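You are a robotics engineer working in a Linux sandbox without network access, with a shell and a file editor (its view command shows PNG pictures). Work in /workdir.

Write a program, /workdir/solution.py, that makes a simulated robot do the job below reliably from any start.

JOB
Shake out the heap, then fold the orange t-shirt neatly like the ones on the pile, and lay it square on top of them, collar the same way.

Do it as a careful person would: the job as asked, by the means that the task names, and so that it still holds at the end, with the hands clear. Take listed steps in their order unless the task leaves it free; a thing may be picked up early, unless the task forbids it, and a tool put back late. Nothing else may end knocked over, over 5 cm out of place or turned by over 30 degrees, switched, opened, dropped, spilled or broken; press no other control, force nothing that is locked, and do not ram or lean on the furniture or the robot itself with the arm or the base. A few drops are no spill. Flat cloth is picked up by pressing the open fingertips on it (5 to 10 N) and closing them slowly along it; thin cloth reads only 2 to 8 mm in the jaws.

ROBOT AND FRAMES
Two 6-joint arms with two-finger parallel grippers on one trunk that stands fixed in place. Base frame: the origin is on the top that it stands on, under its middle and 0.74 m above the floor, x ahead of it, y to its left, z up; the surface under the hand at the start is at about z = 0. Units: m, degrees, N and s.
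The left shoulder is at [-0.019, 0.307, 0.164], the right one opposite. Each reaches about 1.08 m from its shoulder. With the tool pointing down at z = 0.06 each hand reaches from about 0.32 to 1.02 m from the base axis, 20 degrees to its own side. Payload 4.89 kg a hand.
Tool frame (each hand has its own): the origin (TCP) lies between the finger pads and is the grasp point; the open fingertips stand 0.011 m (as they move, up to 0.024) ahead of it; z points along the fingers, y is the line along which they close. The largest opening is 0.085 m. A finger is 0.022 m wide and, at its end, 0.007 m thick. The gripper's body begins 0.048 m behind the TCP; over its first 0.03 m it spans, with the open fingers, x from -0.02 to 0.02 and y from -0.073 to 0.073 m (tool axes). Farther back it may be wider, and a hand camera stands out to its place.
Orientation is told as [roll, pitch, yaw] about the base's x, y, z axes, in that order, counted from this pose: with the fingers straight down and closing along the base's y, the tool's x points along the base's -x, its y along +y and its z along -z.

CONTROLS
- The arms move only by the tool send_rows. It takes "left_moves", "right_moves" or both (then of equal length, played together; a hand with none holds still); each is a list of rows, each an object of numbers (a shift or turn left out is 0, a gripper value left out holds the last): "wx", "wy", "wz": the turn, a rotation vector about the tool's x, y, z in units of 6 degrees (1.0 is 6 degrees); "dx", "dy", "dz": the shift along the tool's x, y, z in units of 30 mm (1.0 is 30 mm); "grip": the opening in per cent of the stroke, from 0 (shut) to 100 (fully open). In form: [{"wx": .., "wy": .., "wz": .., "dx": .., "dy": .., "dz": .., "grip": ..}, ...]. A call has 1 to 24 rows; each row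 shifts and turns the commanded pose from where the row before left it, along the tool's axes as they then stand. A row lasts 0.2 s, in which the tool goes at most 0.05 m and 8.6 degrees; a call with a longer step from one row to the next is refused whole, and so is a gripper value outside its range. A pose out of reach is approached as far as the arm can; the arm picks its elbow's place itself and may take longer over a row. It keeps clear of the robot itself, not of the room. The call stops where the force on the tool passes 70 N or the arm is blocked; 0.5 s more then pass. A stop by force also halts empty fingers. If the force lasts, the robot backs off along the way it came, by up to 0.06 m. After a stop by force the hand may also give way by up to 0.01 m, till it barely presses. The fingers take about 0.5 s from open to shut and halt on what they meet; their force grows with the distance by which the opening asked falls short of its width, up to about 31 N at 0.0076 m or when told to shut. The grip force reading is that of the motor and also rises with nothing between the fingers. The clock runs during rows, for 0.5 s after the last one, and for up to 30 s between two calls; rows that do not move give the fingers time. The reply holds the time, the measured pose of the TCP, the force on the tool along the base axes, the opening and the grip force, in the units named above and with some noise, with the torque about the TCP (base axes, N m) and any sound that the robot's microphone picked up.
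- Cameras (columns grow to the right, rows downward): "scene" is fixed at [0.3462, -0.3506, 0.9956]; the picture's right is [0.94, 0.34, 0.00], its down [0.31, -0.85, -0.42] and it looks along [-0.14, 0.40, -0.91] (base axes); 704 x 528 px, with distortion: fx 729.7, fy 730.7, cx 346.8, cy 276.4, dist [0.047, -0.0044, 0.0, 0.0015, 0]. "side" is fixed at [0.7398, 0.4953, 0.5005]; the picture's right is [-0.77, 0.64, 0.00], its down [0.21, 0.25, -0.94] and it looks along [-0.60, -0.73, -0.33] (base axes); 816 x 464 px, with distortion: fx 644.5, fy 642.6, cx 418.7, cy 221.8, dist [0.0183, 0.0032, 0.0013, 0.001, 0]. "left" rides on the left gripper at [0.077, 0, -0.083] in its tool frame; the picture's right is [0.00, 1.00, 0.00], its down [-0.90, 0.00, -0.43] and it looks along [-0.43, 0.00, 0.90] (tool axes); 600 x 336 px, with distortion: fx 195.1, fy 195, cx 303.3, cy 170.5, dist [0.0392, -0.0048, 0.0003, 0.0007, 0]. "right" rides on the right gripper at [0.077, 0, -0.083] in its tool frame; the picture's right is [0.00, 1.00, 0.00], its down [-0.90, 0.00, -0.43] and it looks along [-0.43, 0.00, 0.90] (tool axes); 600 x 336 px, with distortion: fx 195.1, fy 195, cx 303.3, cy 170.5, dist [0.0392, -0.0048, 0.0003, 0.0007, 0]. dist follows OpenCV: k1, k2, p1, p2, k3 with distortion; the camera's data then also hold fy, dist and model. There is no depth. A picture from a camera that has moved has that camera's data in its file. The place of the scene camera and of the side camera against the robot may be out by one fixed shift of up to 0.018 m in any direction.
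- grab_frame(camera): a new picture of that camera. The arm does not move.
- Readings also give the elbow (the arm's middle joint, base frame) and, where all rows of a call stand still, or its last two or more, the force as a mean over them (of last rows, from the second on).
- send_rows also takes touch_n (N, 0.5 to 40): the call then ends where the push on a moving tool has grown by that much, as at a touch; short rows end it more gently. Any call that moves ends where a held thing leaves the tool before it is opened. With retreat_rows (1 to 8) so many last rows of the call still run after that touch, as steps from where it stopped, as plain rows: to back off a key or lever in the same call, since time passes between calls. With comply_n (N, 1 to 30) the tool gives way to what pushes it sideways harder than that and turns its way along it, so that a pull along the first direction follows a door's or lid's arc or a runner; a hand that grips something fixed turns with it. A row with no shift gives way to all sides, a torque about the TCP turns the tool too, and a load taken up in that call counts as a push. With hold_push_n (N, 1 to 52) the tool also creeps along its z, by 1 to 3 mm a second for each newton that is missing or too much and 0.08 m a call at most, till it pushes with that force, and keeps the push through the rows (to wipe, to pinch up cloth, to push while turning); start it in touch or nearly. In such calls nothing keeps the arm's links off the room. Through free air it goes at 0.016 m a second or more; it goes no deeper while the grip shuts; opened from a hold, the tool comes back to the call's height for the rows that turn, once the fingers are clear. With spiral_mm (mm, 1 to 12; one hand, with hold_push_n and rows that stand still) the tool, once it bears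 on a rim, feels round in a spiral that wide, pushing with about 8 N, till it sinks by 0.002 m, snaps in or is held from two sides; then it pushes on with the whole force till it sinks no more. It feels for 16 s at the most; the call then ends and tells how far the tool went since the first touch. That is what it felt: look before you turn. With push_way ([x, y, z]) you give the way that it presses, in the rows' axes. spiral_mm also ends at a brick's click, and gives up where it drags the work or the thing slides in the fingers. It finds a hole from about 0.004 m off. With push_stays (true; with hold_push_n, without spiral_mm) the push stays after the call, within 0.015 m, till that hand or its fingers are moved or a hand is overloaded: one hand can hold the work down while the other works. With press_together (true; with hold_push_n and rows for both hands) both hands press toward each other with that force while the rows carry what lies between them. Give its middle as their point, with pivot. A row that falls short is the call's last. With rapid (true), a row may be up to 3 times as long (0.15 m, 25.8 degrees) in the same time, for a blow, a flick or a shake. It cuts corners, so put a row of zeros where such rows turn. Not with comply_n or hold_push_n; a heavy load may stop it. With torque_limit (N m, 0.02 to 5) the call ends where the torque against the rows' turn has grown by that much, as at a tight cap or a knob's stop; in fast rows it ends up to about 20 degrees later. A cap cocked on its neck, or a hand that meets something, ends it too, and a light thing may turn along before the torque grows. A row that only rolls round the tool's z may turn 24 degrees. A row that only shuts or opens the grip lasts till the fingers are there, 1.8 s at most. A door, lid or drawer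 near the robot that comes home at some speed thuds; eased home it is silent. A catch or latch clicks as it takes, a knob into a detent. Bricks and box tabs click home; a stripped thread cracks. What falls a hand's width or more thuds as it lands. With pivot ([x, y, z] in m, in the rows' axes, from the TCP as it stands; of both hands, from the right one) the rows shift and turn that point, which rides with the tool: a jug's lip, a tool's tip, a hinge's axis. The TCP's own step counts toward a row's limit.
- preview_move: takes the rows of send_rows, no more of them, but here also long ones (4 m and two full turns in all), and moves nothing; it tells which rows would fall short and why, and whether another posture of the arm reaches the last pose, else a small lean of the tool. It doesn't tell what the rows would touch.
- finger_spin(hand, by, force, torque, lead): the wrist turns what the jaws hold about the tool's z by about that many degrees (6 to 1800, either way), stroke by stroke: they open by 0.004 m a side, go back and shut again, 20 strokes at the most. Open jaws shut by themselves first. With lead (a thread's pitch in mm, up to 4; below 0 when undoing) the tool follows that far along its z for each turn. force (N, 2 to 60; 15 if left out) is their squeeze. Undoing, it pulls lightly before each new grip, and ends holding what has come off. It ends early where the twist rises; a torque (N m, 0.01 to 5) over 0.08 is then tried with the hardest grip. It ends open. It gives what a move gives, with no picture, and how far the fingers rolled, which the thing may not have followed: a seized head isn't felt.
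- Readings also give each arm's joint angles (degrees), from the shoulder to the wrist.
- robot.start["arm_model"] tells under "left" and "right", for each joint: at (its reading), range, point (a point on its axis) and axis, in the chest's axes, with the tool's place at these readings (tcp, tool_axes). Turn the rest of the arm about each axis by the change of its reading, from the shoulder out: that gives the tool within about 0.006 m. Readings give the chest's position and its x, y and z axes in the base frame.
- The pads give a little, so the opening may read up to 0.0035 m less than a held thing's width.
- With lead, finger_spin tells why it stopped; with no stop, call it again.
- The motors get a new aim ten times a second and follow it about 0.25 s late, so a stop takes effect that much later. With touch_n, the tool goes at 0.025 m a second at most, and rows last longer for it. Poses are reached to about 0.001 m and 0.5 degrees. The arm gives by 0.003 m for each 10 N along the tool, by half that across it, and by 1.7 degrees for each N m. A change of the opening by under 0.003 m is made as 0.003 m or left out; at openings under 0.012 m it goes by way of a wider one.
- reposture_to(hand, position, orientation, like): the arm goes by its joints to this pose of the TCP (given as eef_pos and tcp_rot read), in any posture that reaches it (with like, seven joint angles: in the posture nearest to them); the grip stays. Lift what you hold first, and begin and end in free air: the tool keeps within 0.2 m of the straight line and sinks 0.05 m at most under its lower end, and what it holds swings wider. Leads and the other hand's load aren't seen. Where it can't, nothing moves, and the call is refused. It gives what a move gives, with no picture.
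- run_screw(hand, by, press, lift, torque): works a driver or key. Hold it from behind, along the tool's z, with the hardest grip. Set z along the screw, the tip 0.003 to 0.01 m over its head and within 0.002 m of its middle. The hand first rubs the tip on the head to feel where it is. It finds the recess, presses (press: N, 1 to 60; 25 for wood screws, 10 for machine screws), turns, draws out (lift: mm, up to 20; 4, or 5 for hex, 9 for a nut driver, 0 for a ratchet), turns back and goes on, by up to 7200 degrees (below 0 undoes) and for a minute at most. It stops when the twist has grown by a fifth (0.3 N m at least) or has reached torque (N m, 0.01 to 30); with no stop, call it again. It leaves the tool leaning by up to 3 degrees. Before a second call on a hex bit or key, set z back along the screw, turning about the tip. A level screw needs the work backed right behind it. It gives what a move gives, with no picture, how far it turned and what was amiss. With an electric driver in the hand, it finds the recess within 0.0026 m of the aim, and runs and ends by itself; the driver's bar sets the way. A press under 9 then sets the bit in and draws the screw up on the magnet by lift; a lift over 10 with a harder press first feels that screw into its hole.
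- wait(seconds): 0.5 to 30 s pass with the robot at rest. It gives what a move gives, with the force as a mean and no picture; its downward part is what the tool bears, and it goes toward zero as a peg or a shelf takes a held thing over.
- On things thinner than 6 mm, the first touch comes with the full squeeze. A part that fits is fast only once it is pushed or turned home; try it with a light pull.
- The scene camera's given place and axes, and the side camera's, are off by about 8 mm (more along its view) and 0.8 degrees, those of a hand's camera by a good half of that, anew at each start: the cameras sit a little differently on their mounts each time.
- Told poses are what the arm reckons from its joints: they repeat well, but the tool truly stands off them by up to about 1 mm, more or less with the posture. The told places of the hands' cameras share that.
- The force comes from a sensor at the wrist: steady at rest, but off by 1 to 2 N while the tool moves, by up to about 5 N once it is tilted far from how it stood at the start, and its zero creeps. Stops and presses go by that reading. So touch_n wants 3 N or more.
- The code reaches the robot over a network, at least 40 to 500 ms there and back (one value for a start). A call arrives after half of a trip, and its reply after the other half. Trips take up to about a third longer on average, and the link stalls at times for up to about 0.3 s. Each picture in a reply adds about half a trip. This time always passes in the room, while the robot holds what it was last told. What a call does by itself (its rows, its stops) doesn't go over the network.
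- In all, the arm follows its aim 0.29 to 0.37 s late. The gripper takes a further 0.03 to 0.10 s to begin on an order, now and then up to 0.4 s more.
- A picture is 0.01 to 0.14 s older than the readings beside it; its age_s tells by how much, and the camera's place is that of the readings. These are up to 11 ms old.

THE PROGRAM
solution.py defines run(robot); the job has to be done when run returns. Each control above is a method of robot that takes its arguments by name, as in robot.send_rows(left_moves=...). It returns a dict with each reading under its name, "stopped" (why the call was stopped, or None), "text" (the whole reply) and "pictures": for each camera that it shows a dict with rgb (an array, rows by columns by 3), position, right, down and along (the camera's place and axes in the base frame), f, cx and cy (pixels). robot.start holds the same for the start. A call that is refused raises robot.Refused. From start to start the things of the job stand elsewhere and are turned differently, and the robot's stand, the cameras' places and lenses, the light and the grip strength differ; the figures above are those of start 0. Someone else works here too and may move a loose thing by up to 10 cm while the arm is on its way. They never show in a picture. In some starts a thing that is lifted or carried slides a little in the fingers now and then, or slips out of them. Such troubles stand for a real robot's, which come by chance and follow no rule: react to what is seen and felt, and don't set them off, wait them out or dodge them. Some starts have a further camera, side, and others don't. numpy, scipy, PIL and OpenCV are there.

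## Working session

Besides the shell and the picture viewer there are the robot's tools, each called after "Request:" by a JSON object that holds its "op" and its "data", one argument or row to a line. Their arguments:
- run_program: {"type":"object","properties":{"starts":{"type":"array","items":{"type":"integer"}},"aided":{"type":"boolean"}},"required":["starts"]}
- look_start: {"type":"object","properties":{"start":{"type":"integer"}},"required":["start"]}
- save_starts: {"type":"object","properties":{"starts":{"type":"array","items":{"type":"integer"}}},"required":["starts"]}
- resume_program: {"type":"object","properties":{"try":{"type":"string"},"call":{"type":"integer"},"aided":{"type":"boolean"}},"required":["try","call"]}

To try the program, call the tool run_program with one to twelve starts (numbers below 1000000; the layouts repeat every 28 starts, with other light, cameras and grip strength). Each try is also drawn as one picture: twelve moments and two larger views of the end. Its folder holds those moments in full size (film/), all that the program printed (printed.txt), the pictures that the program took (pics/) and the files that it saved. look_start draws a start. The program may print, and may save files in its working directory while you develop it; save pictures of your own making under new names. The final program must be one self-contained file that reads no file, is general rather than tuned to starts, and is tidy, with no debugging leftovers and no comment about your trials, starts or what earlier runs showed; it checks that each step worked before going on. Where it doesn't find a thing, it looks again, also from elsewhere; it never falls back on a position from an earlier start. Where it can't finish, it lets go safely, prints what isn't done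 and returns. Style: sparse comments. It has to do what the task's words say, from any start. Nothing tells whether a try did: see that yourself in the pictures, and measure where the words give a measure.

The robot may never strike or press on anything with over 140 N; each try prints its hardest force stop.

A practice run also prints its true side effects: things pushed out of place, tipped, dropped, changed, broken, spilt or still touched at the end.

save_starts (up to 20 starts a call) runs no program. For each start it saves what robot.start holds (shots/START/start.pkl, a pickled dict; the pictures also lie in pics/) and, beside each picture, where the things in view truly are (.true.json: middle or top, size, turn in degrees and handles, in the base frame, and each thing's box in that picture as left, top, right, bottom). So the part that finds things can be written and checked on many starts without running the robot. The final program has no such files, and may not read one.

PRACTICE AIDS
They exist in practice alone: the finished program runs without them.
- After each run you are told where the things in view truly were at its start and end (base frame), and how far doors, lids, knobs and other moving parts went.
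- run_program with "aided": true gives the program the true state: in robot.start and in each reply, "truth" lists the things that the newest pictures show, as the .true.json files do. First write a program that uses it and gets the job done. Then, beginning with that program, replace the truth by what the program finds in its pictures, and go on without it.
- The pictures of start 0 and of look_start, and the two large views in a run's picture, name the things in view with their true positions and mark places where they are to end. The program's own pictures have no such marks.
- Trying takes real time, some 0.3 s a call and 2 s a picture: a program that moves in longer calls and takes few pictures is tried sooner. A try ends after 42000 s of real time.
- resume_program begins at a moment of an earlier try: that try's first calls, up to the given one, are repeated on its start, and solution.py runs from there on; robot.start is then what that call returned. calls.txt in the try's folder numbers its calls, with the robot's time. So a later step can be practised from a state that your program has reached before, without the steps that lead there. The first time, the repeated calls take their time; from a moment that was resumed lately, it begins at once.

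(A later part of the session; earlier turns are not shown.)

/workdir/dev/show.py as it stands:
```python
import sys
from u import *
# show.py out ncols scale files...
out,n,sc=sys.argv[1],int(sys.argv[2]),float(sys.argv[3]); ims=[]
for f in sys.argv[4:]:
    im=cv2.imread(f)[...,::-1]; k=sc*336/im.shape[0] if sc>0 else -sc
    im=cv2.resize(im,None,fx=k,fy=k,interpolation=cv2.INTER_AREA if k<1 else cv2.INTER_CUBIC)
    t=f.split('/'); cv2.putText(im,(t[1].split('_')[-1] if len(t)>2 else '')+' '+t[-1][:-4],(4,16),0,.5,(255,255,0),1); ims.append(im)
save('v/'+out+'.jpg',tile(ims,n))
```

```bash
cd /workdir; for s in 1 2 5 6 7 9 12 13 14 17 21; do echo "#### $s"; awk '/== take_heap/,/== take_hem/' runs/007_start$s/log.txt | grep -E "^==|  T |hold_" | cut -c1-170 | awk '{print}' | uniq | head -24; done
```

```text
#### 1
== take_heap
      T [[0.28, -0.051, 0.004], [0.225, -0.144, 0.002], [0.188, 0.022, 0.012], [0.311, -0.116, 0.001]] [0.12, -0.178, 0.005] open 0.12 top 0.144
 13 send7 hold_ t=31.7 r=274  |l 0.173 0.004 0.032 F0.9,-1.6,7.0 o8.0 |r 0.420 -0.500 0.380 F0.3,0.2,-0.1 o85.2
== take_tip
      T [[0.288, -0.111, 0.007], [0.37, -0.008, 0.045], [0.559, 0.342, 0.233], [0.27, -0.145, 0.014]] [0.389, 0.201, 0.011] open 0.23 top 0.241
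 18 send7 hold_ t=51.0 r=651  |l 0.573 0.341 0.239 F0.5,-0.9,-0.2 o6.4 |r 0.287 -0.146 0.027 F0.9,0.8,5.7 o4.0
== spread
      T [[0.261, -0.225, 0.002], [0.28, 0.254, 0.002], [0.527, 0.306, 0.315], [0.531, -0.356, 0.311]] [0.513, -0.018, 0.147] open 0.44 top 0.327
      T [[0.261, -0.225, 0.002], [0.28, 0.254, 0.002], [0.527, 0.306, 0.315], [0.531, -0.356, 0.311]] [0.51, -0.018, 0.147] open 0.44 top 0.327
== take_hem
#### 2
== take_heap
      T [[0.28, 0.02, 0.004], [0.225, -0.073, 0.002], [0.188, 0.093, 0.012], [0.311, -0.046, 0.001]] [0.12, -0.108, 0.005] open 0.12 top 0.144
 13 send7 hold_ t=33.2 r=342  |l 0.175 0.077 0.031 F-0.9,0.7,7.8 o5.9 |r 0.422 -0.500 0.380 F-0.4,-0.3,-0.2 o85.3
== take_tip
      T [[0.273, -0.16, 0.024], [0.321, 0.131, 0.006], [0.623, 0.379, 0.231], [0.275, -0.026, 0.001]] [0.524, 0.236, -0.022] open 0.27 top 0.241
 18 send7 hold_ t=50.6 r=672  |l 0.605 0.380 0.239 F-0.7,-0.4,-0.6 o4.3 |r 0.284 -0.140 0.029 F0.4,0.9,8.2 o4.1
== spread
      T [[0.564, -0.321, 0.318], [0.543, -0.013, 0.002], [0.569, 0.327, 0.322], [0.348, -0.093, 0.001]] [0.514, 0.245, 0.007] open 0.26 top 0.33
      T [[0.472, -0.173, 0.096], [0.534, 0.013, 0.001], [0.565, 0.288, 0.244], [0.36, -0.077, 0.001]] [0.486, 0.271, -0.023] open 0.29 top 0.252
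 30 send7 hold_ t=76.5 r=1194  |l 0.567 0.309 0.248 F-0.4,0.0,-0.1 o4.3 |r 0.375 -0.080 0.026 F1.3,0.0,7.3 o3.2
      T [[0.291, -0.183, 0.002], [0.335, 0.281, 0.004], [0.568, 0.281, 0.323], [0.562, -0.27, 0.304]] [0.532, 0.047, 0.136] open 0.42 top 0.331
      T [[0.291, -0.183, 0.002], [0.335, 0.281, 0.004], [0.568, 0.281, 0.323], [0.562, -0.27, 0.304]] [0.548, 0.047, 0.134] open 0.42 top 0.331
== take_hem
#### 5
== take_heap
      T [[0.28, -0.051, 0.004], [0.225, -0.144, 0.002], [0.188, 0.022, 0.012], [0.311, -0.116, 0.001]] [0.12, -0.178, 0.005] open 0.12 top 0.144
 13 send7 hold_ t=21.9 r=146  |l 0.169 0.002 0.031 F-0.2,-1.3,8.5 o7.6 |r 0.420 -0.500 0.379 F0.4,0.4,-0.4 o85.1
== take_tip
      T [[0.286, -0.085, 0.013], [0.45, -0.008, 0.028], [0.553, 0.341, 0.231], [0.368, -0.151, 0.011]] [0.397, 0.196, 0.02] open 0.25 top 0.247
 18 send7 hold_ t=43.5 r=610  |l 0.572 0.341 0.240 F-0.2,-1.2,-0.1 o6.3 |r 0.358 -0.131 0.026 F1.3,0.2,7.4 o4.0
== spread
      T [[0.259, -0.207, 0.004], [0.294, 0.273, 0.003], [0.523, 0.304, 0.312], [0.536, -0.318, 0.317]] [0.51, 0.002, 0.157] open 0.43 top 0.33
      T [[0.259, -0.207, 0.005], [0.294, 0.273, 0.003], [0.523, 0.304, 0.312], [0.536, -0.318, 0.317]] [0.512, 0.003, 0.156] open 0.43 top 0.33
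== take_hem
#### 6
== take_heap
      T [[0.28, -0.051, 0.004], [0.225, -0.144, 0.002], [0.188, 0.022, 0.012], [0.311, -0.116, 0.001]] [0.12, -0.178, 0.005] open 0.12 top 0.144
 13 send7 hold_ t=25.7 r=311  |l 0.175 0.002 0.031 F1.4,-0.4,6.7 o9.0 |r 0.420 -0.500 0.380 F0.4,0.0,-0.4 o85.1
== take_tip
      T [[0.292, -0.098, 0.009], [0.444, 0.004, 0.011], [0.566, 0.346, 0.23], [0.365, -0.117, 0.022]] [0.421, 0.203, 0.02] open 0.25 top 0.245
 18 send7 hold_ t=46.7 r=811  |l 0.579 0.347 0.240 F-0.4,-0.5,0.0 o7.0 |r 0.290 -0.069 0.030 F1.0,1.0,7.1 o6.7
== spread
      T [[0.537, -0.308, 0.299], [0.558, -0.169, 0.223], [0.532, 0.297, 0.311], [0.43, -0.163, 0.001]] [0.578, 0.154, 0.064] open 0.18 top 0.327
      T [[0.538, -0.308, 0.299], [0.558, -0.169, 0.223], [0.532, 0.297, 0.311], [0.43, -0.163, 0.001]] [0.577, 0.154, 0.06] open 0.18 top 0.327
      T [[0.538, -0.308, 0.299], [0.562, -0.168, 0.226], [0.532, 0.297, 0.311], [0.43, -0.163, 0.001]] [0.584, 0.155, 0.063] open 0.19 top 0.327
#### 7
== take_heap
      T [[0.28, -0.051, 0.004], [0.225, -0.144, 0.002], [0.188, 0.022, 0.012], [0.311, -0.116, 0.001]] [0.12, -0.178, 0.005] open 0.12 top 0.144
 13 send7 hold_ t=28.3 r=240  |l 0.178 0.012 0.031 F0.4,-0.7,7.6 o5.9 |r 0.419 -0.500 0.379 F-0.1,0.6,-0.2 o85.1
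== take_tip
      T [[0.318, -0.018, 0.002], [0.366, 0.012, 0.049], [0.572, 0.354, 0.23], [0.273, -0.127, 0.017]] [0.386, 0.217, 0.002] open 0.23 top 0.236
 18 send7 hold_ t=46.4 r=561  |l 0.580 0.354 0.240 F0.3,-0.6,-1.3 o3.2 |r 0.290 -0.127 0.028 F-0.2,2.3,6.1 o4.0
== spread
      T [[0.269, -0.209, 0.002], [0.299, 0.264, 0.002], [0.535, 0.325, 0.314], [0.538, -0.359, 0.315]] [0.5, -0.023, 0.16] open 0.43 top 0.326
      T [[0.269, -0.209, 0.002], [0.299, 0.264, 0.002], [0.535, 0.325, 0.314], [0.539, -0.359, 0.315]] [0.507, -0.023, 0.159] open 0.42 top 0.326
== take_hem
#### 9
== take_heap
      T [[0.28, -0.051, 0.004], [0.225, -0.144, 0.002], [0.188, 0.022, 0.012], [0.311, -0.116, 0.001]] [0.12, -0.178, 0.005] open 0.12 top 0.144
 13 send7 hold_ t=24.8 r=198  |l 0.173 0.014 0.029 F0.5,-2.2,7.1 o6.3 |r 0.420 -0.500 0.379 F0.1,0.2,0.0 o85.1
== take_tip
      T [[0.292, -0.061, 0.002], [0.323, -0.024, 0.037], [0.557, 0.344, 0.232], [0.235, -0.115, 0.027]] [0.388, 0.215, 0.002] open 0.29 top 0.241
 18 send7 hold_ t=46.6 r=597  |l 0.571 0.343 0.240 F0.1,0.0,-0.6 o3.3 |r 0.254 -0.119 0.035 F0.1,1.0,7.5 o5.9
== spread
      T [[0.535, -0.381, 0.225], [0.502, -0.103, 0.002], [0.527, 0.317, 0.314], [0.531, -0.369, 0.318]] [0.487, -0.033, 0.169] open 0.16 top 0.327
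      T [[0.533, -0.381, 0.224], [0.502, -0.103, 0.002], [0.527, 0.316, 0.314], [0.531, -0.369, 0.318]] [0.475, -0.033, 0.174] open 0.17 top 0.327
      T [[0.537, -0.378, 0.223], [0.502, -0.103, 0.002], [0.527, 0.317, 0.314], [0.531, -0.369, 0.318]] [0.482, -0.033, 0.171] open 0.17 top 0.327
#### 12
== take_heap
      T [[0.28, -0.051, 0.004], [0.225, -0.144, 0.002], [0.188, 0.022, 0.012], [0.311, -0.116, 0.001]] [0.12, -0.178, 0.005] open 0.12 top 0.144
 13 send7 hold_ t=22.0 r=120  |l 0.168 0.010 0.031 F0.5,-0.4,7.1 o3.2 |r 0.420 -0.500 0.380 F0.0,0.2,-0.4 o85.3
== take_tip
      T [[0.292, -0.065, 0.001], [0.351, -0.037, 0.041], [0.552, 0.344, 0.23], [0.282, -0.143, 0.028]] [0.385, 0.211, 0.002] open 0.28 top 0.24
 18 send7 hold_ t=39.2 r=421  |l 0.571 0.342 0.240 F-1.1,0.0,-0.3 o3.2 |r 0.299 -0.143 0.032 F1.9,1.7,6.8 o4.1
== spread
      T [[0.274, -0.269, 0.01], [0.339, 0.211, 0.002], [0.527, 0.301, 0.313], [0.529, -0.347, 0.314]] [0.514, -0.026, 0.165] open 0.43 top 0.322
      T [[0.274, -0.269, 0.01], [0.339, 0.211, 0.002], [0.527, 0.301, 0.313], [0.529, -0.347, 0.314]] [0.518, -0.026, 0.165] open 0.42 top 0.322
== take_hem
#### 13
== take_heap
      T [[0.28, -0.051, 0.004], [0.225, -0.144, 0.002], [0.188, 0.022, 0.012], [0.311, -0.116, 0.001]] [0.12, -0.178, 0.005] open 0.12 top 0.144
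 13 send7 hold_ t=31.3 r=320  |l 0.176 0.010 0.032 F0.0,-0.8,7.1 o4.8 |r 0.419 -0.500 0.380 F1.3,0.6,0.6 o85.1
== take_tip
      T [[0.285, -0.042, 0.002], [0.396, -0.013, 0.033], [0.562, 0.344, 0.228], [0.313, -0.16, 0.016]] [0.369, 0.201, 0.013] open 0.27 top 0.236
 18 send7 hold_ t=49.0 r=655  |l 0.574 0.343 0.238 F-0.2,-0.4,0.3 o4.4 |r 0.330 -0.162 0.028 F2.0,2.0,5.8 o3.9
== spread
      T [[0.248, -0.228, 0.002], [0.278, 0.247, 0.007], [0.533, 0.303, 0.313], [0.535, -0.342, 0.329]] [0.473, -0.031, 0.155] open 0.46 top 0.329
      T [[0.248, -0.228, 0.002], [0.278, 0.247, 0.007], [0.533, 0.303, 0.313], [0.535, -0.342, 0.329]] [0.484, -0.032, 0.152] open 0.46 top 0.329
== take_hem
#### 14
== take_heap
      T [[0.28, -0.051, 0.004], [0.225, -0.144, 0.002], [0.188, 0.022, 0.012], [0.311, -0.116, 0.001]] [0.12, -0.178, 0.005] open 0.12 top 0.144
 13 send7 hold_ t=23.8 r=161  |l 0.166 0.006 0.032 F0.6,0.3,6.7 o4.3 |r 0.420 -0.500 0.379 F0.4,0.0,0.0 o85.3
== take_tip
      T [[0.304, -0.067, 0.001], [0.398, -0.004, 0.039], [0.549, 0.346, 0.23], [0.349, -0.161, 0.024]] [0.389, 0.194, 0.021] open 0.25 top 0.239
 18 send7 hold_ t=40.9 r=494  |l 0.573 0.346 0.239 F-0.5,0.1,-0.5 o4.0 |r 0.347 -0.157 0.028 F0.7,1.4,6.1 o4.3
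== spread
      T [[0.319, -0.196, 0.002], [0.291, 0.261, 0.004], [0.525, 0.309, 0.311], [0.533, -0.327, 0.325]] [0.519, -0.01, 0.15] open 0.43 top 0.328
      T [[0.319, -0.196, 0.002], [0.291, 0.261, 0.005], [0.525, 0.309, 0.311], [0.533, -0.327, 0.325]] [0.524, -0.01, 0.15] open 0.43 top 0.328
== take_hem
#### 17
== take_heap
      T [[0.28, -0.051, 0.004], [0.225, -0.144, 0.002], [0.188, 0.022, 0.012], [0.311, -0.116, 0.001]] [0.12, -0.178, 0.005] open 0.12 top 0.144
 13 send7 hold_ t=22.4 r=139  |l 0.170 -0.000 0.030 F0.6,-1.1,8.9 o8.1 |r 0.420 -0.501 0.380 F-0.2,-0.3,0.2 o85.3
== take_tip
      T [[0.304, -0.13, 0.008], [0.442, 0.009, 0.023], [0.551, 0.341, 0.229], [0.388, -0.149, 0.007]] [0.411, 0.203, 0.018] open 0.24 top 0.246
 18 send7 hold_ t=39.2 r=517  |l 0.570 0.341 0.238 F0.1,-0.9,0.1 o7.1 |r 0.318 -0.105 0.028 F1.4,1.5,6.2 o4.3
== spread
      T [[0.527, -0.299, 0.3], [0.568, -0.172, 0.205], [0.524, 0.285, 0.311], [0.57, -0.294, 0.269]] [0.466, -0.008, 0.174] open 0.2 top 0.329
      T [[0.527, -0.299, 0.3], [0.559, -0.173, 0.201], [0.524, 0.285, 0.311], [0.567, -0.292, 0.265]] [0.456, -0.008, 0.181] open 0.21 top 0.329
      T [[0.527, -0.299, 0.3], [0.578, -0.173, 0.211], [0.524, 0.285, 0.311], [0.572, -0.296, 0.273]] [0.482, -0.009, 0.169] open 0.2 top 0.329
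#### 21
== take_heap
      T [[0.28, -0.051, 0.004], [0.225, -0.144, 0.002], [0.188, 0.022, 0.012], [0.311, -0.116, 0.001]] [0.12, -0.178, 0.005] open 0.12 top 0.144
 13 send7 hold_ t=32.1 r=267  |l 0.179 0.005 0.030 F1.3,-0.5,8.3 o6.5 |r 0.420 -0.499 0.381 F0.2,0.2,-0.1 o85.2
== take_tip
      T [[0.277, -0.097, 0.006], [0.447, -0.016, 0.006], [0.567, 0.343, 0.23], [0.36, -0.138, 0.024]] [0.391, 0.19, 0.018] open 0.25 top 0.243
 18 send7 hold_ t=51.4 r=649  |l 0.575 0.344 0.240 F-1.3,-1.9,-1.1 o5.3 |r 0.359 -0.122 0.028 F1.1,1.3,8.0 o4.3
== spread
      T [[0.25, -0.206, 0.002], [0.286, 0.272, 0.002], [0.531, 0.296, 0.314], [0.536, -0.326, 0.324]] [0.494, -0.03, 0.14] open 0.47 top 0.33
      T [[0.25, -0.206, 0.002], [0.286, 0.272, 0.002], [0.531, 0.296, 0.314], [0.536, -0.326, 0.324]] [0.485, -0.031, 0.142] open 0.47 top 0.33
== take_hem
```

```bash
cd /workdir; python3 dev/show.py a 3 1.3 runs/007_start6/pics/013_left.png runs/007_start6/pics/021_right.png runs/007_start6/pics/035_side.png $(for s in 9 17; do ls runs/007_start$s/pics/*_left.png | sed -n 3p;  ls runs/007_start$s/pics/*_right.png | sed -n 6p; ls runs/007_start$s/pics/*_s*.png | tail -2 | head -1; done)
```

```text
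(no output)
```

View /workdir/v/a.jpg

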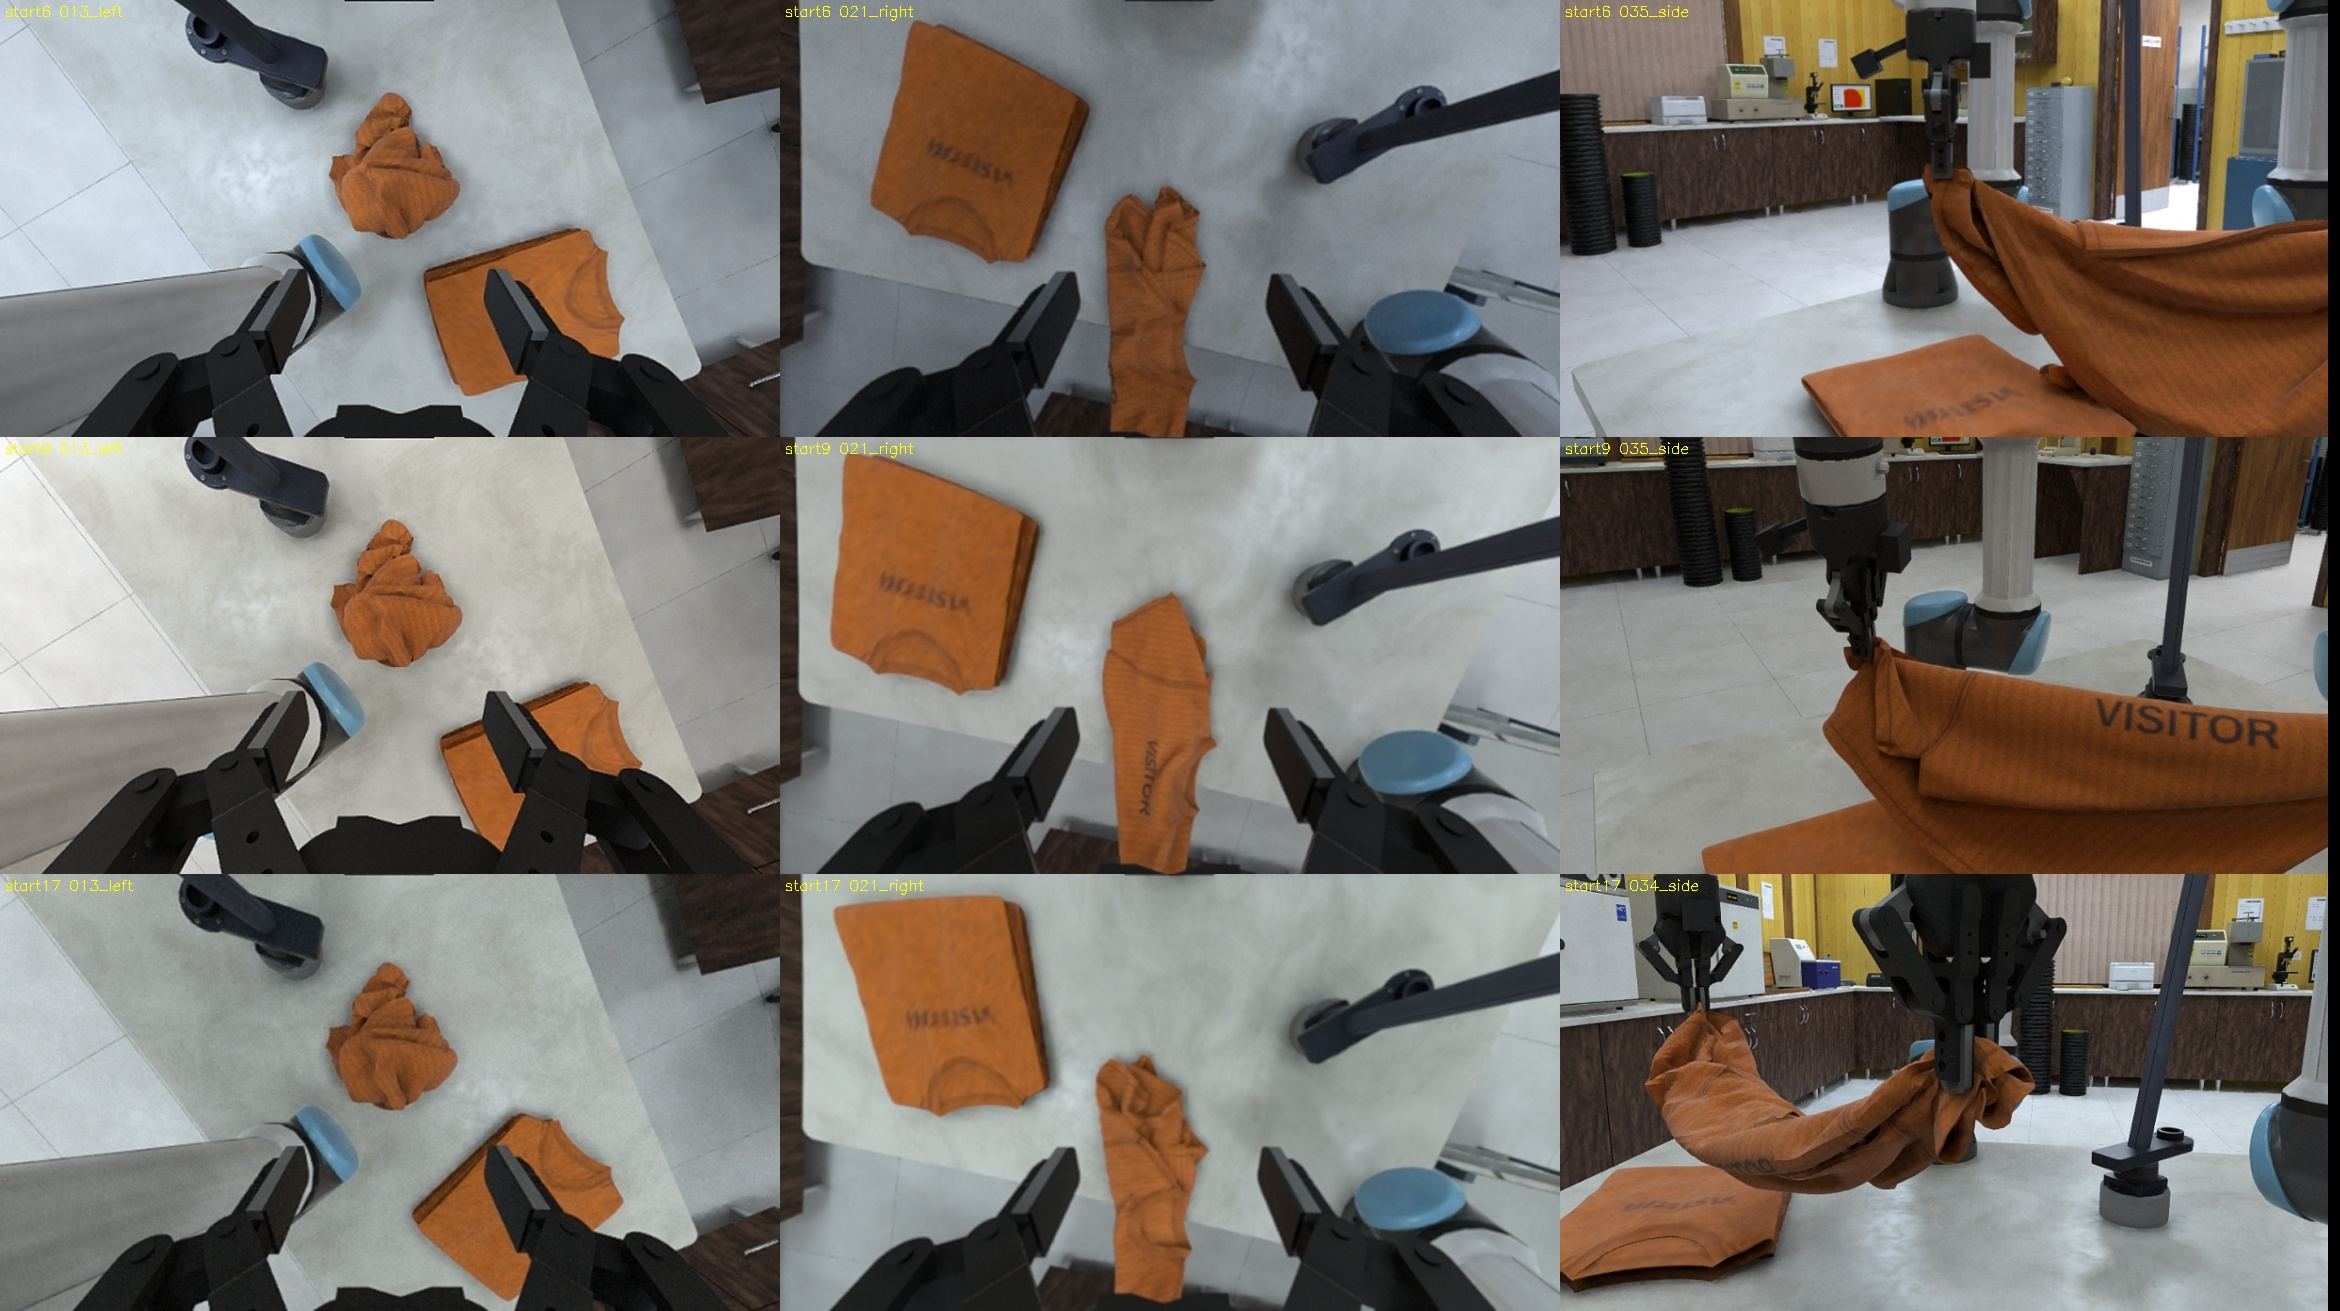

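```bash
cd /workdir; for s in 2 13 1 5 7 12 21 14; do echo "#### $s"; awk '/== lay_flat/,/== read_half/' runs/007_start$s/log.txt | grep -vE "^ +X" | cut -c1-200 | head -22; done
```

```text
#### 2
== lay_flat
 45 send12 rapid t=114.8 r=1653  |l 0.141 0.191 0.683 F0.2,0.1,-1.5 o4.1 |r 0.404 -0.127 0.683 F-0.7,-1.0,-0.7 o4.1
 46 send13 rapid t=118.1 r=1686  |l 0.121 0.184 0.746 F0.3,0.0,-1.5 o4.1 |r 0.412 -0.118 0.746 F-1.2,-1.2,-0.5 o4.1
 47 send24 t=123.7 r=1734  |l 0.470 0.518 0.120 F-0.6,-0.8,-0.1 o4.1 |r 0.750 0.222 0.119 F-0.9,-0.8,0.8 o3.5
 48 send9 t=126.7 r=1759  |l 0.400 0.447 -0.061 F0.2,-0.1,0.1 o50.5 |r 0.687 0.155 -0.060 F0.7,-0.5,0.3 o49.7
 49 send12 rapid t=129.9 r=1769  |l 0.421 0.500 0.380 F-0.4,-0.4,-0.4 o50.5 |r 0.376 0.155 0.401 F0.8,-0.2,0.1 o85.3
 50 grab_frame right
      T [[0.655, 0.1, -0.285], [0.331, 0.42, -0.271], [0.113, 0.216, 0.001], [0.462, -0.14, 0.008]] [0.203, -0.042, 0.002] open 0.56 top 0.035
flat 0.21 [0.306 0.063 0.   ] 49.0 (np.float64(0.23260937499999995), np.float64(-0.054687499999999785)) (np.float64(0.23147395833333334), np.float64(0.08072916666666666))
== halve
 51 send7 rapid t=133.5 r=1774  |l 0.293 0.334 0.024 F-0.5,0.5,1.3 o55.6 |r 0.575 0.070 0.023 F0.5,-0.5,0.7 o55.1
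 52 send7 hold_ t=141.4 r=1861  |l 0.294 0.335 0.028 F0.9,1.2,6.4 o4.1 |r 0.575 0.070 0.025 F-0.2,1.0,6.2 o3.2
 53 send8 rapid t=144.3 r=1890  |l 0.257 0.302 0.447 F0.0,-0.5,-1.6 o3.5 |r 0.538 0.029 0.447 F-0.4,-0.8,-0.6 o3.2
 54 send18 rapid t=148.7 r=1928  |l 0.440 0.327 0.406 F-0.7,-0.8,-0.7 o3.5 |r 0.076 0.198 0.405 F0.1,-0.9,-1.0 o3.2
 55 send18 t=153.4 r=1971  |l 0.555 0.011 0.032 F-0.2,0.4,0.0 o40.5 |r 0.190 -0.119 0.031 F0.8,-0.7,1.2 o40.5
 56 send18 rapid t=157.8 r=2002  |l 0.420 0.501 0.379 F0.2,-0.7,-0.5 o40.5 |r 0.639 -0.234 0.399 F1.0,-0.4,-0.5 o85.3
 57 grab_frame right
      T [[0.06, 0.138, 0.002], [0.441, 0.262, -0.039], [0.503, 0.219, -0.029], [0.039, 0.044, 0.004]] [0.253, 0.25, 0.011] open 0.48 top 0.036
== read_half
#### 13
== lay_flat
 31 send12 rapid t=89.4 r=1319  |l 0.144 0.182 0.682 F0.4,-0.5,-1.7 o3.7 |r 0.416 -0.142 0.681 F-0.9,0.2,-0.5 o3.9
 32 send13 rapid t=92.8 r=1350  |l 0.127 0.179 0.746 F-0.8,-1.0,-0.9 o3.7 |r 0.427 -0.134 0.746 F-1.3,0.3,-0.3 o3.9
 33 send24 t=98.3 r=1401  |l 0.443 0.478 0.119 F-0.4,-0.2,1.0 o3.2 |r 0.739 0.175 0.120 F-0.2,0.1,-0.2 o3.9
 34 send9 t=101.2 r=1425  |l 0.374 0.408 -0.059 F0.4,-0.6,0.9 o49.7 |r 0.674 0.111 -0.060 F0.8,-0.2,-0.1 o49.7
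 35 send12 rapid t=104.5 r=1434  |l 0.419 0.498 0.380 F-0.5,0.3,-0.4 o49.7 |r 0.355 0.114 0.401 F0.6,-0.4,-0.1 o85.1
 36 grab_frame right
      T [[0.636, 0.058, -0.281], [0.305, 0.364, -0.278], [0.081, 0.195, 0.001], [0.417, -0.171, 0.025]] [0.192, -0.098, 0.002] open 0.55 top 0.034
flat 0.2 [0.288 0.012 0.   ] 47.0 (np.float64(0.2320833333333333), np.float64(-0.041666666666666664)) (np.float64(0.22673660714285712), np.float64(0.033482142857142856))
== halve
 37 send7 rapid t=107.9 r=1442  |l 0.280 0.284 0.025 F0.6,0.6,1.4 o54.7 |r 0.555 0.015 0.024 F0.5,-0.5,0.8 o55.2
 38 send7 hold_ t=112.4 r=1488  |l 0.281 0.284 0.028 F0.1,0.3,9.7 o3.7 |r 0.556 0.015 0.027 F1.4,-0.4,6.9 o3.7
 39 send8 rapid t=115.2 r=1523  |l 0.241 0.253 0.447 F-0.3,-0.2,-1.2 o3.2 |r 0.518 -0.025 0.447 F-0.2,0.6,-0.5 o3.7
 40 send16 rapid t=119.1 r=1566  |l 0.452 0.285 0.409 F0.5,-0.1,0.3 o3.2 |r 0.080 0.152 0.407 F0.4,-0.1,0.0 o3.7
 41 send16 t=123.2 r=1610  |l 0.564 -0.039 0.030 F0.0,-0.1,0.6 o40.5 |r 0.200 -0.170 0.032 F0.8,-0.8,0.3 o40.5
 42 send18 rapid t=127.5 r=1625  |l 0.421 0.500 0.380 F-0.1,0.2,0.2 o40.5 |r 0.609 -0.288 0.401 F1.7,-0.4,-0.6 o85.1
 43 grab_frame right
      T [[0.115, 0.035, 0.002], [0.427, 0.207, -0.04], [0.529, 0.119, -0.117], [0.053, -0.005, 0.045]] [0.268, 0.189, 0.002] open 0.44 top 0.066
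== read_half
#### 1
== lay_flat
 31 send12 rapid t=87.1 r=1225  |l 0.181 0.158 0.683 F-0.2,-1.3,0.3 o3.6 |r 0.450 -0.171 0.679 F-2.1,0.6,-1.1 o4.0
 32 send13 rapid t=90.9 r=1269  |l 0.170 0.145 0.748 F-0.1,-1.3,1.1 o3.6 |r 0.461 -0.165 0.746 F-2.1,-0.3,-0.6 o4.0
 33 send22 t=96.5 r=1328  |l 0.477 0.442 0.121 F0.9,-1.1,0.0 o3.6 |r 0.769 0.139 0.119 F-0.4,0.0,-0.3 o4.0
 34 send7 t=99.6 r=1357  |l 0.410 0.369 0.049 F0.4,-0.3,0.6 o50.0 |r 0.702 0.071 0.050 F-0.5,0.9,-0.5 o50.0
 35 send11 rapid t=103.0 r=1366  |l 0.419 0.499 0.380 F0.2,-0.2,0.1 o50.0 |r 0.390 0.073 0.399 F1.2,0.3,0.1 o85.2
 36 grab_frame right
      T [[0.663, 0.014, -0.294], [0.325, 0.322, -0.295], [0.116, 0.17, 0.027], [0.483, -0.163, 0.029]] [0.266, -0.071, 0.002] open 0.51 top 0.035
flat 0.21 [ 0.333 -0.009  0.   ] 45.0 (np.float64(0.235), np.float64(0.0)) (np.float64(0.23099999999999998), np.float64(0.0))
== halve
 37 send7 rapid t=107.4 r=1373  |l 0.326 0.268 0.025 F0.4,-0.8,0.0 o55.2 |r 0.599 -0.009 0.024 F0.1,0.3,0.4 o55.2
 38 send7 hold_ t=116.2 r=1448  |l 0.326 0.268 0.026 F0.9,-0.1,8.0 o4.4 |r 0.599 -0.009 0.026 F-0.6,1.3,6.2 o4.4
 39 send8 rapid t=119.7 r=1482  |l 0.289 0.237 0.447 F0.0,-0.5,-0.5 o4.4 |r 0.560 -0.046 0.447 F-0.4,0.5,-0.4 o4.4
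 40 send16 rapid t=124.0 r=1526  |l 0.463 0.264 0.408 F1.0,-0.3,-0.7 o4.0 |r 0.089 0.130 0.409 F-0.7,0.8,-1.3 o4.4
 41 send16 t=128.6 r=1576  |l 0.574 -0.059 0.032 F0.0,0.1,0.7 o40.4 |r 0.212 -0.188 0.031 F0.9,0.9,1.9 o40.4
 42 send18 rapid t=133.4 r=1593  |l 0.422 0.501 0.377 F0.3,-0.2,0.0 o40.0 |r 0.599 -0.407 0.400 F0.0,1.0,-0.1 o85.2
 43 grab_frame right
      T [[0.086, 0.085, 0.002], [0.47, 0.168, 0.001], [0.541, 0.121, -0.125], [0.114, -0.017, 0.034]] [0.272, 0.194, 0.005] open 0.46 top 0.034
== read_half
#### 5
== lay_flat
 32 send12 rapid t=80.0 r=1268  |l 0.177 0.171 0.684 F-0.7,0.2,-0.6 o3.6 |r 0.435 -0.163 0.681 F0.3,0.3,-1.7 o4.0
 33 send13 rapid t=83.3 r=1302  |l 0.157 0.159 0.749 F-1.2,0.4,-0.1 o3.6 |r 0.448 -0.153 0.746 F0.9,-0.3,-2.5 o4.0
 34 send22 t=88.6 r=1357  |l 0.462 0.452 0.120 F0.2,-0.5,0.3 o3.6 |r 0.752 0.153 0.120 F-0.1,0.0,-0.3 o4.0
 35 send7 t=91.2 r=1381  |l 0.395 0.379 0.050 F-0.5,0.5,0.1 o50.5 |r 0.687 0.083 0.050 F0.3,0.4,0.3 o50.8
 36 send10 rapid t=94.0 r=1394  |l 0.420 0.500 0.380 F-0.5,-0.3,0.5 o50.5 |r 0.375 0.084 0.399 F-0.1,-0.4,0.4 o85.1
 37 grab_frame right
      T [[0.658, 0.033, -0.276], [0.321, 0.345, -0.285], [0.062, 0.205, 0.014], [0.457, -0.206, 0.001]] [0.222, -0.07, 0.002] open 0.56 top 0.038
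flat 0.21 [0.3   0.003 0.   ] 45.0 (np.float64(0.23299999999999998), np.float64(0.0)) (np.float64(0.24387499999999998), np.float64(-0.0625))
== halve
 38 send7 rapid t=97.7 r=1401  |l 0.289 0.276 0.026 F-0.1,0.6,0.4 o55.4 |r 0.569 0.004 0.024 F0.0,0.3,0.5 o55.1
 39 send7 hold_ t=105.3 r=1483  |l 0.290 0.276 0.027 F0.4,0.3,2.5 o4.0 |r 0.569 0.004 0.026 F0.5,0.2,5.1 o3.6
 40 send8 rapid t=108.2 r=1518  |l 0.253 0.244 0.447 F-0.2,0.4,-0.7 o3.6 |r 0.532 -0.035 0.446 F0.4,0.3,-0.9 o3.6
 41 send16 rapid t=112.2 r=1567  |l 0.462 0.263 0.409 F0.4,-1.0,-1.0 o3.6 |r 0.089 0.129 0.410 F0.5,0.1,-0.4 o3.6
 42 send16 t=116.6 r=1613  |l 0.574 -0.060 0.031 F-0.4,0.2,1.0 o40.9 |r 0.207 -0.188 0.031 F-0.9,0.6,1.6 o40.3
 43 send18 rapid t=121.1 r=1650  |l 0.419 0.499 0.381 F0.1,0.1,0.4 o40.9 |r 0.646 -0.356 0.398 F-0.1,0.1,0.7 o85.1
 44 grab_frame right
      T [[0.092, 0.056, 0.002], [0.445, 0.176, 0.001], [0.547, 0.103, -0.118], [0.068, 0.006, 0.005]] [0.274, 0.182, 0.003] open 0.47 top 0.046
== read_half
#### 7
== lay_flat
 32 send12 rapid t=83.7 r=1162  |l 0.184 0.162 0.683 F-0.1,-0.6,-1.3 o3.6 |r 0.453 -0.170 0.680 F1.0,-0.8,0.2 o4.0
 33 send13 rapid t=87.1 r=1210  |l 0.168 0.148 0.749 F0.0,0.4,-0.8 o3.6 |r 0.464 -0.162 0.746 F1.0,-1.2,0.7 o4.0
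 34 send23 t=92.7 r=1280  |l 0.478 0.453 0.118 F0.6,-0.6,-0.3 o3.6 |r 0.777 0.150 0.119 F-0.1,0.1,0.3 o4.0
 35 send7 t=95.3 r=1306  |l 0.411 0.380 0.050 F1.1,0.0,-0.4 o50.0 |r 0.710 0.082 0.051 F0.5,0.3,0.7 o50.4
 36 send11 rapid t=98.5 r=1323  |l 0.419 0.499 0.380 F0.9,-0.5,-1.3 o50.0 |r 0.397 0.083 0.400 F-1.3,1.2,-1.1 o85.1
 37 grab_frame right
      T [[0.665, -0.013, -0.341], [0.325, 0.306, -0.342], [0.137, 0.207, 0.021], [0.548, -0.079, 0.001]] [0.272, -0.094, 0.002] open 0.47 top 0.046
flat 0.2 [0.372 0.024 0.   ] 45.5 (np.float64(0.23975), np.float64(-0.041666666666666664)) (np.float64(0.25114583333333335), np.float64(-0.11458333333333334))
== halve
 38 send7 rapid t=102.2 r=1330  |l 0.360 0.299 0.024 F0.0,-0.2,0.1 o55.3 |r 0.603 0.061 0.023 F-0.5,0.4,2.0 o55.6
 39 send7 hold_ t=104.7 r=1352  |l 0.360 0.299 0.023 F0.1,0.0,-0.1 o0.0 |r 0.603 0.061 0.021 F0.3,0.4,-0.1 o0.0
Traceback (most recent call last):
  File "solution.py", line 1164, in run
    try: job.run()
         ~~~~~~~^^
  File "solution.py", line 1077, in run
    bench = self.halve(crease)
  File "solution.py", line 1158, in g
    print('==',name,flush=True); r=f(*a,**k)
                                   ~^^^^^^^^
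  File "solution.py", line 1013, in halve
#### 12
== lay_flat
 31 send12 rapid t=71.5 r=958  |l 0.150 0.177 0.682 F-0.5,0.9,-0.9 o3.5 |r 0.425 -0.152 0.681 F0.1,-0.4,-1.8 o4.3
 32 send13 rapid t=74.9 r=1027  |l 0.134 0.172 0.745 F-0.4,0.7,-0.1 o3.5 |r 0.435 -0.141 0.746 F0.0,-0.4,-2.0 o4.3
 33 send24 t=80.7 r=1121  |l 0.445 0.467 0.119 F-0.9,0.2,0.4 o3.5 |r 0.743 0.164 0.120 F-0.1,-0.2,-0.9 o4.3
 34 send7 t=83.1 r=1159  |l 0.376 0.397 0.049 F-0.6,0.8,0.6 o50.5 |r 0.674 0.095 0.051 F0.6,0.1,-0.4 o50.0
 35 send11 rapid t=86.2 r=1192  |l 0.420 0.499 0.380 F-0.7,0.2,-0.6 o50.5 |r 0.358 0.103 0.400 F0.7,-0.1,0.6 o85.3
 36 grab_frame right
      T [[0.561, 0.073, -0.737], [0.308, 0.32, -0.734], [0.286, 0.45, -0.729], [0.677, 0.141, -0.728]] [0.545, 0.292, -0.738] open 0.26 top -0.651
== halve
Traceback (most recent call last):
  File "solution.py", line 1164, in run
    try: job.run()
         ~~~~~~~^^
  File "solution.py", line 1077, in run
    bench = self.halve(crease)
  File "solution.py", line 1158, in g
    print('==',name,flush=True); r=f(*a,**k)
                                   ~^^^^^^^^
  File "solution.py", line 1013, in halve
    rig.pinch({h: (crease(0, reach[h]), crease.ahead) for h in HANDS}, play=10, then=fold)
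                   ~~~~~~^^^^^^^^^^^^^
TypeError: 'NoneType' object is not callable
#### 21
== lay_flat
 32 send12 rapid t=89.7 r=1281  |l 0.150 0.178 0.682 F1.0,-0.8,-0.3 o3.6 |r 0.415 -0.140 0.682 F-0.9,0.2,-1.5 o4.3
 33 send13 rapid t=93.5 r=1321  |l 0.133 0.172 0.747 F0.6,0.1,0.2 o3.6 |r 0.428 -0.134 0.746 F-1.2,-0.1,-1.4 o4.3
 34 send24 t=99.8 r=1386  |l 0.451 0.473 0.120 F-0.6,-1.9,0.1 o3.6 |r 0.739 0.178 0.122 F-0.7,-0.1,-0.4 o4.3
 35 send7 t=102.8 r=1412  |l 0.380 0.402 0.050 F-0.5,-0.8,0.9 o50.4 |r 0.670 0.108 0.051 F0.5,0.0,0.3 o49.9
 36 send10 rapid t=106.3 r=1427  |l 0.419 0.499 0.380 F0.3,-1.0,0.2 o50.4 |r 0.357 0.108 0.399 F0.2,-0.3,0.3 o85.2
 37 grab_frame right
      T [[0.644, 0.02, -0.321], [0.303, 0.346, -0.327], [0.12, 0.201, 0.001], [0.495, -0.119, 0.009]] [0.228, -0.07, 0.002] open 0.47 top 0.032
flat 0.19 [0.327 0.039 0.   ] 45.0 (np.float64(0.24054166666666665), np.float64(-0.020833333333333332)) (np.float64(0.20134375), np.float64(0.078125))
== halve
 38 send7 rapid t=110.9 r=1435  |l 0.318 0.323 0.024 F-0.5,-1.1,0.2 o55.6 |r 0.587 0.040 0.025 F-0.1,-0.4,0.8 o55.2
 39 send7 hold_ t=114.8 r=1476  |l 0.319 0.324 0.025 F2.1,0.9,7.2 o0.0 |r 0.589 0.040 0.030 F1.7,1.4,8.6 o1.9
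Traceback (most recent call last):
  File "solution.py", line 1164, in run
    try: job.run()
         ~~~~~~~^^
  File "solution.py", line 1077, in run
    bench = self.halve(crease)
  File "solution.py", line 1158, in g
    print('==',name,flush=True); r=f(*a,**k)
                                   ~^^^^^^^^
  File "solution.py", line 1013, in halve
#### 14
== lay_flat
 31 send12 rapid t=76.3 r=1136  |l 0.178 0.166 0.683 F0.5,0.5,-1.2 o4.0 |r 0.443 -0.159 0.681 F0.5,1.1,0.6 o4.0
 32 send13 rapid t=79.7 r=1182  |l 0.163 0.153 0.749 F0.9,0.8,-1.2 o4.0 |r 0.453 -0.153 0.746 F1.5,1.2,0.9 o4.0
 33 send22 t=85.0 r=1254  |l 0.469 0.451 0.119 F0.4,0.0,0.1 o4.0 |r 0.759 0.156 0.120 F1.1,0.1,0.1 o4.0
 34 send7 t=87.5 r=1281  |l 0.399 0.378 0.050 F0.1,1.0,0.3 o49.9 |r 0.692 0.086 0.050 F0.7,0.0,0.1 o50.5
 35 send10 rapid t=90.5 r=1298  |l 0.420 0.499 0.380 F0.1,-0.1,-0.3 o49.9 |r 0.383 0.084 0.400 F0.5,-0.1,-0.7 o85.3
 36 grab_frame right
      T [[0.689, -0.068, -0.733], [0.421, 0.213, -0.719], [0.398, 0.395, -0.737], [0.759, -0.011, -0.736]] [0.588, 0.274, -0.738] open 0.27 top -0.664
== halve
Traceback (most recent call last):
  File "solution.py", line 1164, in run
    try: job.run()
         ~~~~~~~^^
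  File "solution.py", line 1077, in run
    bench = self.halve(crease)
  File "solution.py", line 1158, in g
    print('==',name,flush=True); r=f(*a,**k)
                                   ~^^^^^^^^
  File "solution.py", line 1013, in halve
    rig.pinch({h: (crease(0, reach[h]), crease.ahead) for h in HANDS}, play=10, then=fold)
                   ~~~~~~^^^^^^^^^^^^^
TypeError: 'NoneType' object is not callable
```

```bash
cd /workdir
python3 dev/fin.py 007 1,2,5; for s in 1 5; do awk '/== read_half/,/END/' runs/007_start$s/log.txt | grep -vE "^ +X" | cut -c1-200; done; cat runs/007_start1/printed.txt | tail -20
```

```text
1 corners [[-0.166, 0.135], [-0.174, -0.098], [0.159, -0.129], [0.156, 0.128]] neck [0.163 0.011] top 0.075 open 0.27 own [[0.133, 0.03], [0.127, -0.02], [0.064, 0.064], [0.018, -0.058]] pile est [-0.002 -0.002] -0.3 [0.352 0.274] 0.03
2 corners [[-0.184, 0.122], [-0.158, -0.117], [0.158, -0.121], [0.142, 0.138]] neck [0.161 0.015] top 0.085 open 0.27 own [[0.132, 0.033], [0.126, -0.01], [0.035, 0.087], [0.034, -0.028]] pile est [-0.003 -0.   ] 0.2 [0.344 0.268] 0.038
5 corners [[-0.181, 0.122], [-0.17, -0.105], [0.156, -0.134], [0.142, 0.143]] neck [ 0.163 -0.003] top 0.082 open 0.27 own [[0.121, 0.024], [0.119, -0.038], [0.037, 0.059], [0.05, -0.062]] pile est [-0.003 -0.001] 0.3 [0.349 0.272] 0.03
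== read_half
 44 send6 rapid t=137.9 r=1598  |l 0.421 0.501 0.377 F-0.2,-0.2,0.8 o40.0 |r 0.331 0.056 0.398 F0.5,0.5,0.2 o85.2
 45 grab_frame right
      T [[0.086, 0.085, 0.002], [0.47, 0.168, 0.001], [0.541, 0.121, -0.125], [0.114, -0.017, 0.034]] [0.272, 0.194, 0.005] open 0.46 top 0.034
half 0.21 [0.327 0.051 0.   ] 110.0 (np.float64(0.18487368421052633), np.float64(-0.020526315789473684))
== stack
turn {'left': np.float64(0.0), 'right': np.float64(0.0)}
 46 send9 rapid t=142.6 r=1607  |l 0.170 0.087 0.026 F-0.4,-0.5,2.0 o55.2 |r 0.251 -0.149 0.025 F0.6,0.6,2.0 o55.2
 47 send7 hold_ t=151.0 r=1745  |l 0.171 0.087 0.029 F0.4,-0.1,6.7 o8.4 |r 0.250 -0.148 0.028 F-0.5,0.6,8.8 o6.4
 48 send14 rapid t=155.4 r=1801  |l 0.240 0.120 0.575 F-0.6,-1.7,0.6 o7.6 |r 0.323 -0.130 0.575 F-1.6,1.4,-1.7 o5.2
 49 send13 t=159.3 r=1842  |l 0.504 -0.263 0.573 F-2.5,-1.3,2.7 o7.2 |r 0.373 -0.480 0.581 F-0.4,1.0,-0.4 o4.8
 50 send12 t=163.8 r=1888  |l 0.702 -0.395 0.301 F-3.4,-1.7,3.4 o7.2 |r 0.572 -0.617 0.313 F-0.7,1.3,-0.1 o4.8
 51 send16 t=168.2 r=1941  |l 0.498 -0.263 0.071 F5.2,-4.1,13.1 o8.0 |r 0.358 -0.470 0.071 F7.6,-3.0,17.6 o6.0
 52 send3 t=170.7 r=1980  |l 0.495 -0.262 0.064 F3.8,-4.2,12.9 o44.8 |r 0.353 -0.466 0.060 F3.8,-1.5,7.6 o44.8
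 53 send17 rapid t=175.4 r=2004  |l 0.423 0.497 0.385 F-0.2,-0.4,0.5 o40.4 |r 0.601 -0.407 0.395 F0.3,1.2,-0.4 o85.2
 54 grab_frame right
      T [[0.597, -0.279, 0.048], [0.634, -0.312, 0.04], [0.53, -0.317, 0.04], [0.605, -0.424, 0.048]] [0.629, -0.265, 0.043] open 0.27 top 0.075
 55 grab_frame side
 56 grab_frame scene
      T [[0.597, -0.279, 0.048], [0.634, -0.312, 0.04], [0.53, -0.317, 0.04], [0.605, -0.424, 0.048]] [0.629, -0.265, 0.043] open 0.27 top 0.075
END [{'name': 'orange t-shirt', 'centre': [0.537, -0.411, 0.052], 'corners': [[0.342, -0.468, 0.051], [0.531, -0.605, 0.061], [0.743, -0.346, 0.055], [0.528, -0.205, 0.041]], 'top_z': 0.075, 'own_corn
== read_half
 45 send6 rapid t=123.6 r=1672  |l 0.418 0.499 0.381 F-0.1,0.3,0.2 o40.9 |r 0.332 0.057 0.399 F0.1,0.1,0.2 o85.1
 46 grab_frame right
      T [[0.092, 0.056, 0.002], [0.445, 0.176, 0.001], [0.547, 0.103, -0.118], [0.068, 0.006, 0.006]] [0.274, 0.182, 0.003] open 0.47 top 0.046
half 0.19 [0.327 0.042 0.   ] 112.0 (np.float64(0.19466666666666668), np.float64(-0.03333333333333333))
== stack
turn {'left': np.float64(0.0), 'right': np.float64(0.0)}
 47 send9 rapid t=127.5 r=1703  |l 0.175 0.067 0.028 F-0.4,0.4,2.2 o40.9 |r 0.260 -0.166 0.027 F0.2,0.6,3.5 o40.3
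 48 send7 hold_ t=135.3 r=1803  |l 0.175 0.067 0.029 F-0.6,0.1,7.0 o7.6 |r 0.261 -0.165 0.028 F-0.5,-0.7,7.5 o6.3
 49 send14 rapid t=139.4 r=1849  |l 0.246 0.101 0.575 F-0.5,0.5,-0.4 o5.0 |r 0.330 -0.144 0.577 F0.9,-0.1,-1.6 o3.6
 50 send12 t=142.7 r=1884  |l 0.523 -0.224 0.575 F-1.6,0.3,1.0 o5.0 |r 0.435 -0.468 0.581 F0.0,0.7,-0.1 o3.6
 51 send12 t=145.9 r=1918  |l 0.743 -0.318 0.306 F-2.1,0.8,1.6 o5.0 |r 0.655 -0.558 0.311 F-0.3,0.4,-0.4 o3.6
 52 send16 t=149.9 r=1971  |l 0.514 -0.230 0.071 F4.7,-2.8,10.8 o4.3 |r 0.420 -0.462 0.071 F7.7,-2.7,16.0 o3.6
 53 send3 t=151.3 r=1995  |l 0.513 -0.230 0.065 F2.9,-4.3,14.6 o42.2 |r 0.414 -0.459 0.060 F3.8,-1.9,8.7 o42.2
 54 send16 rapid t=155.4 r=2017  |l 0.425 0.500 0.379 F-0.1,0.0,0.1 o40.3 |r 0.646 -0.356 0.395 F0.2,-0.2,0.6 o84.8
 55 grab_frame right
      T [[0.617, -0.238, 0.049], [0.674, -0.264, 0.041], [0.552, -0.302, 0.04], [0.669, -0.337, 0.05]] [0.658, -0.21, 0.041] open 0.27 top 0.082
 56 grab_frame side
 57 grab_frame scene
      T [[0.617, -0.238, 0.049], [0.674, -0.264, 0.041], [0.552, -0.302, 0.04], [0.669, -0.337, 0.05]] [0.658, -0.21, 0.041] open 0.27 top 0.082
END [{'name': 'orange t-shirt', 'centre': [0.581, -0.373, 0.052], 'corners': [[0.409, -0.478, 0.047], [0.622, -0.556, 0.059], [0.776, -0.268, 0.054], [0.516, -0.173, 0.044]], 'top_z': 0.082, 'own_corn
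1 ok
```

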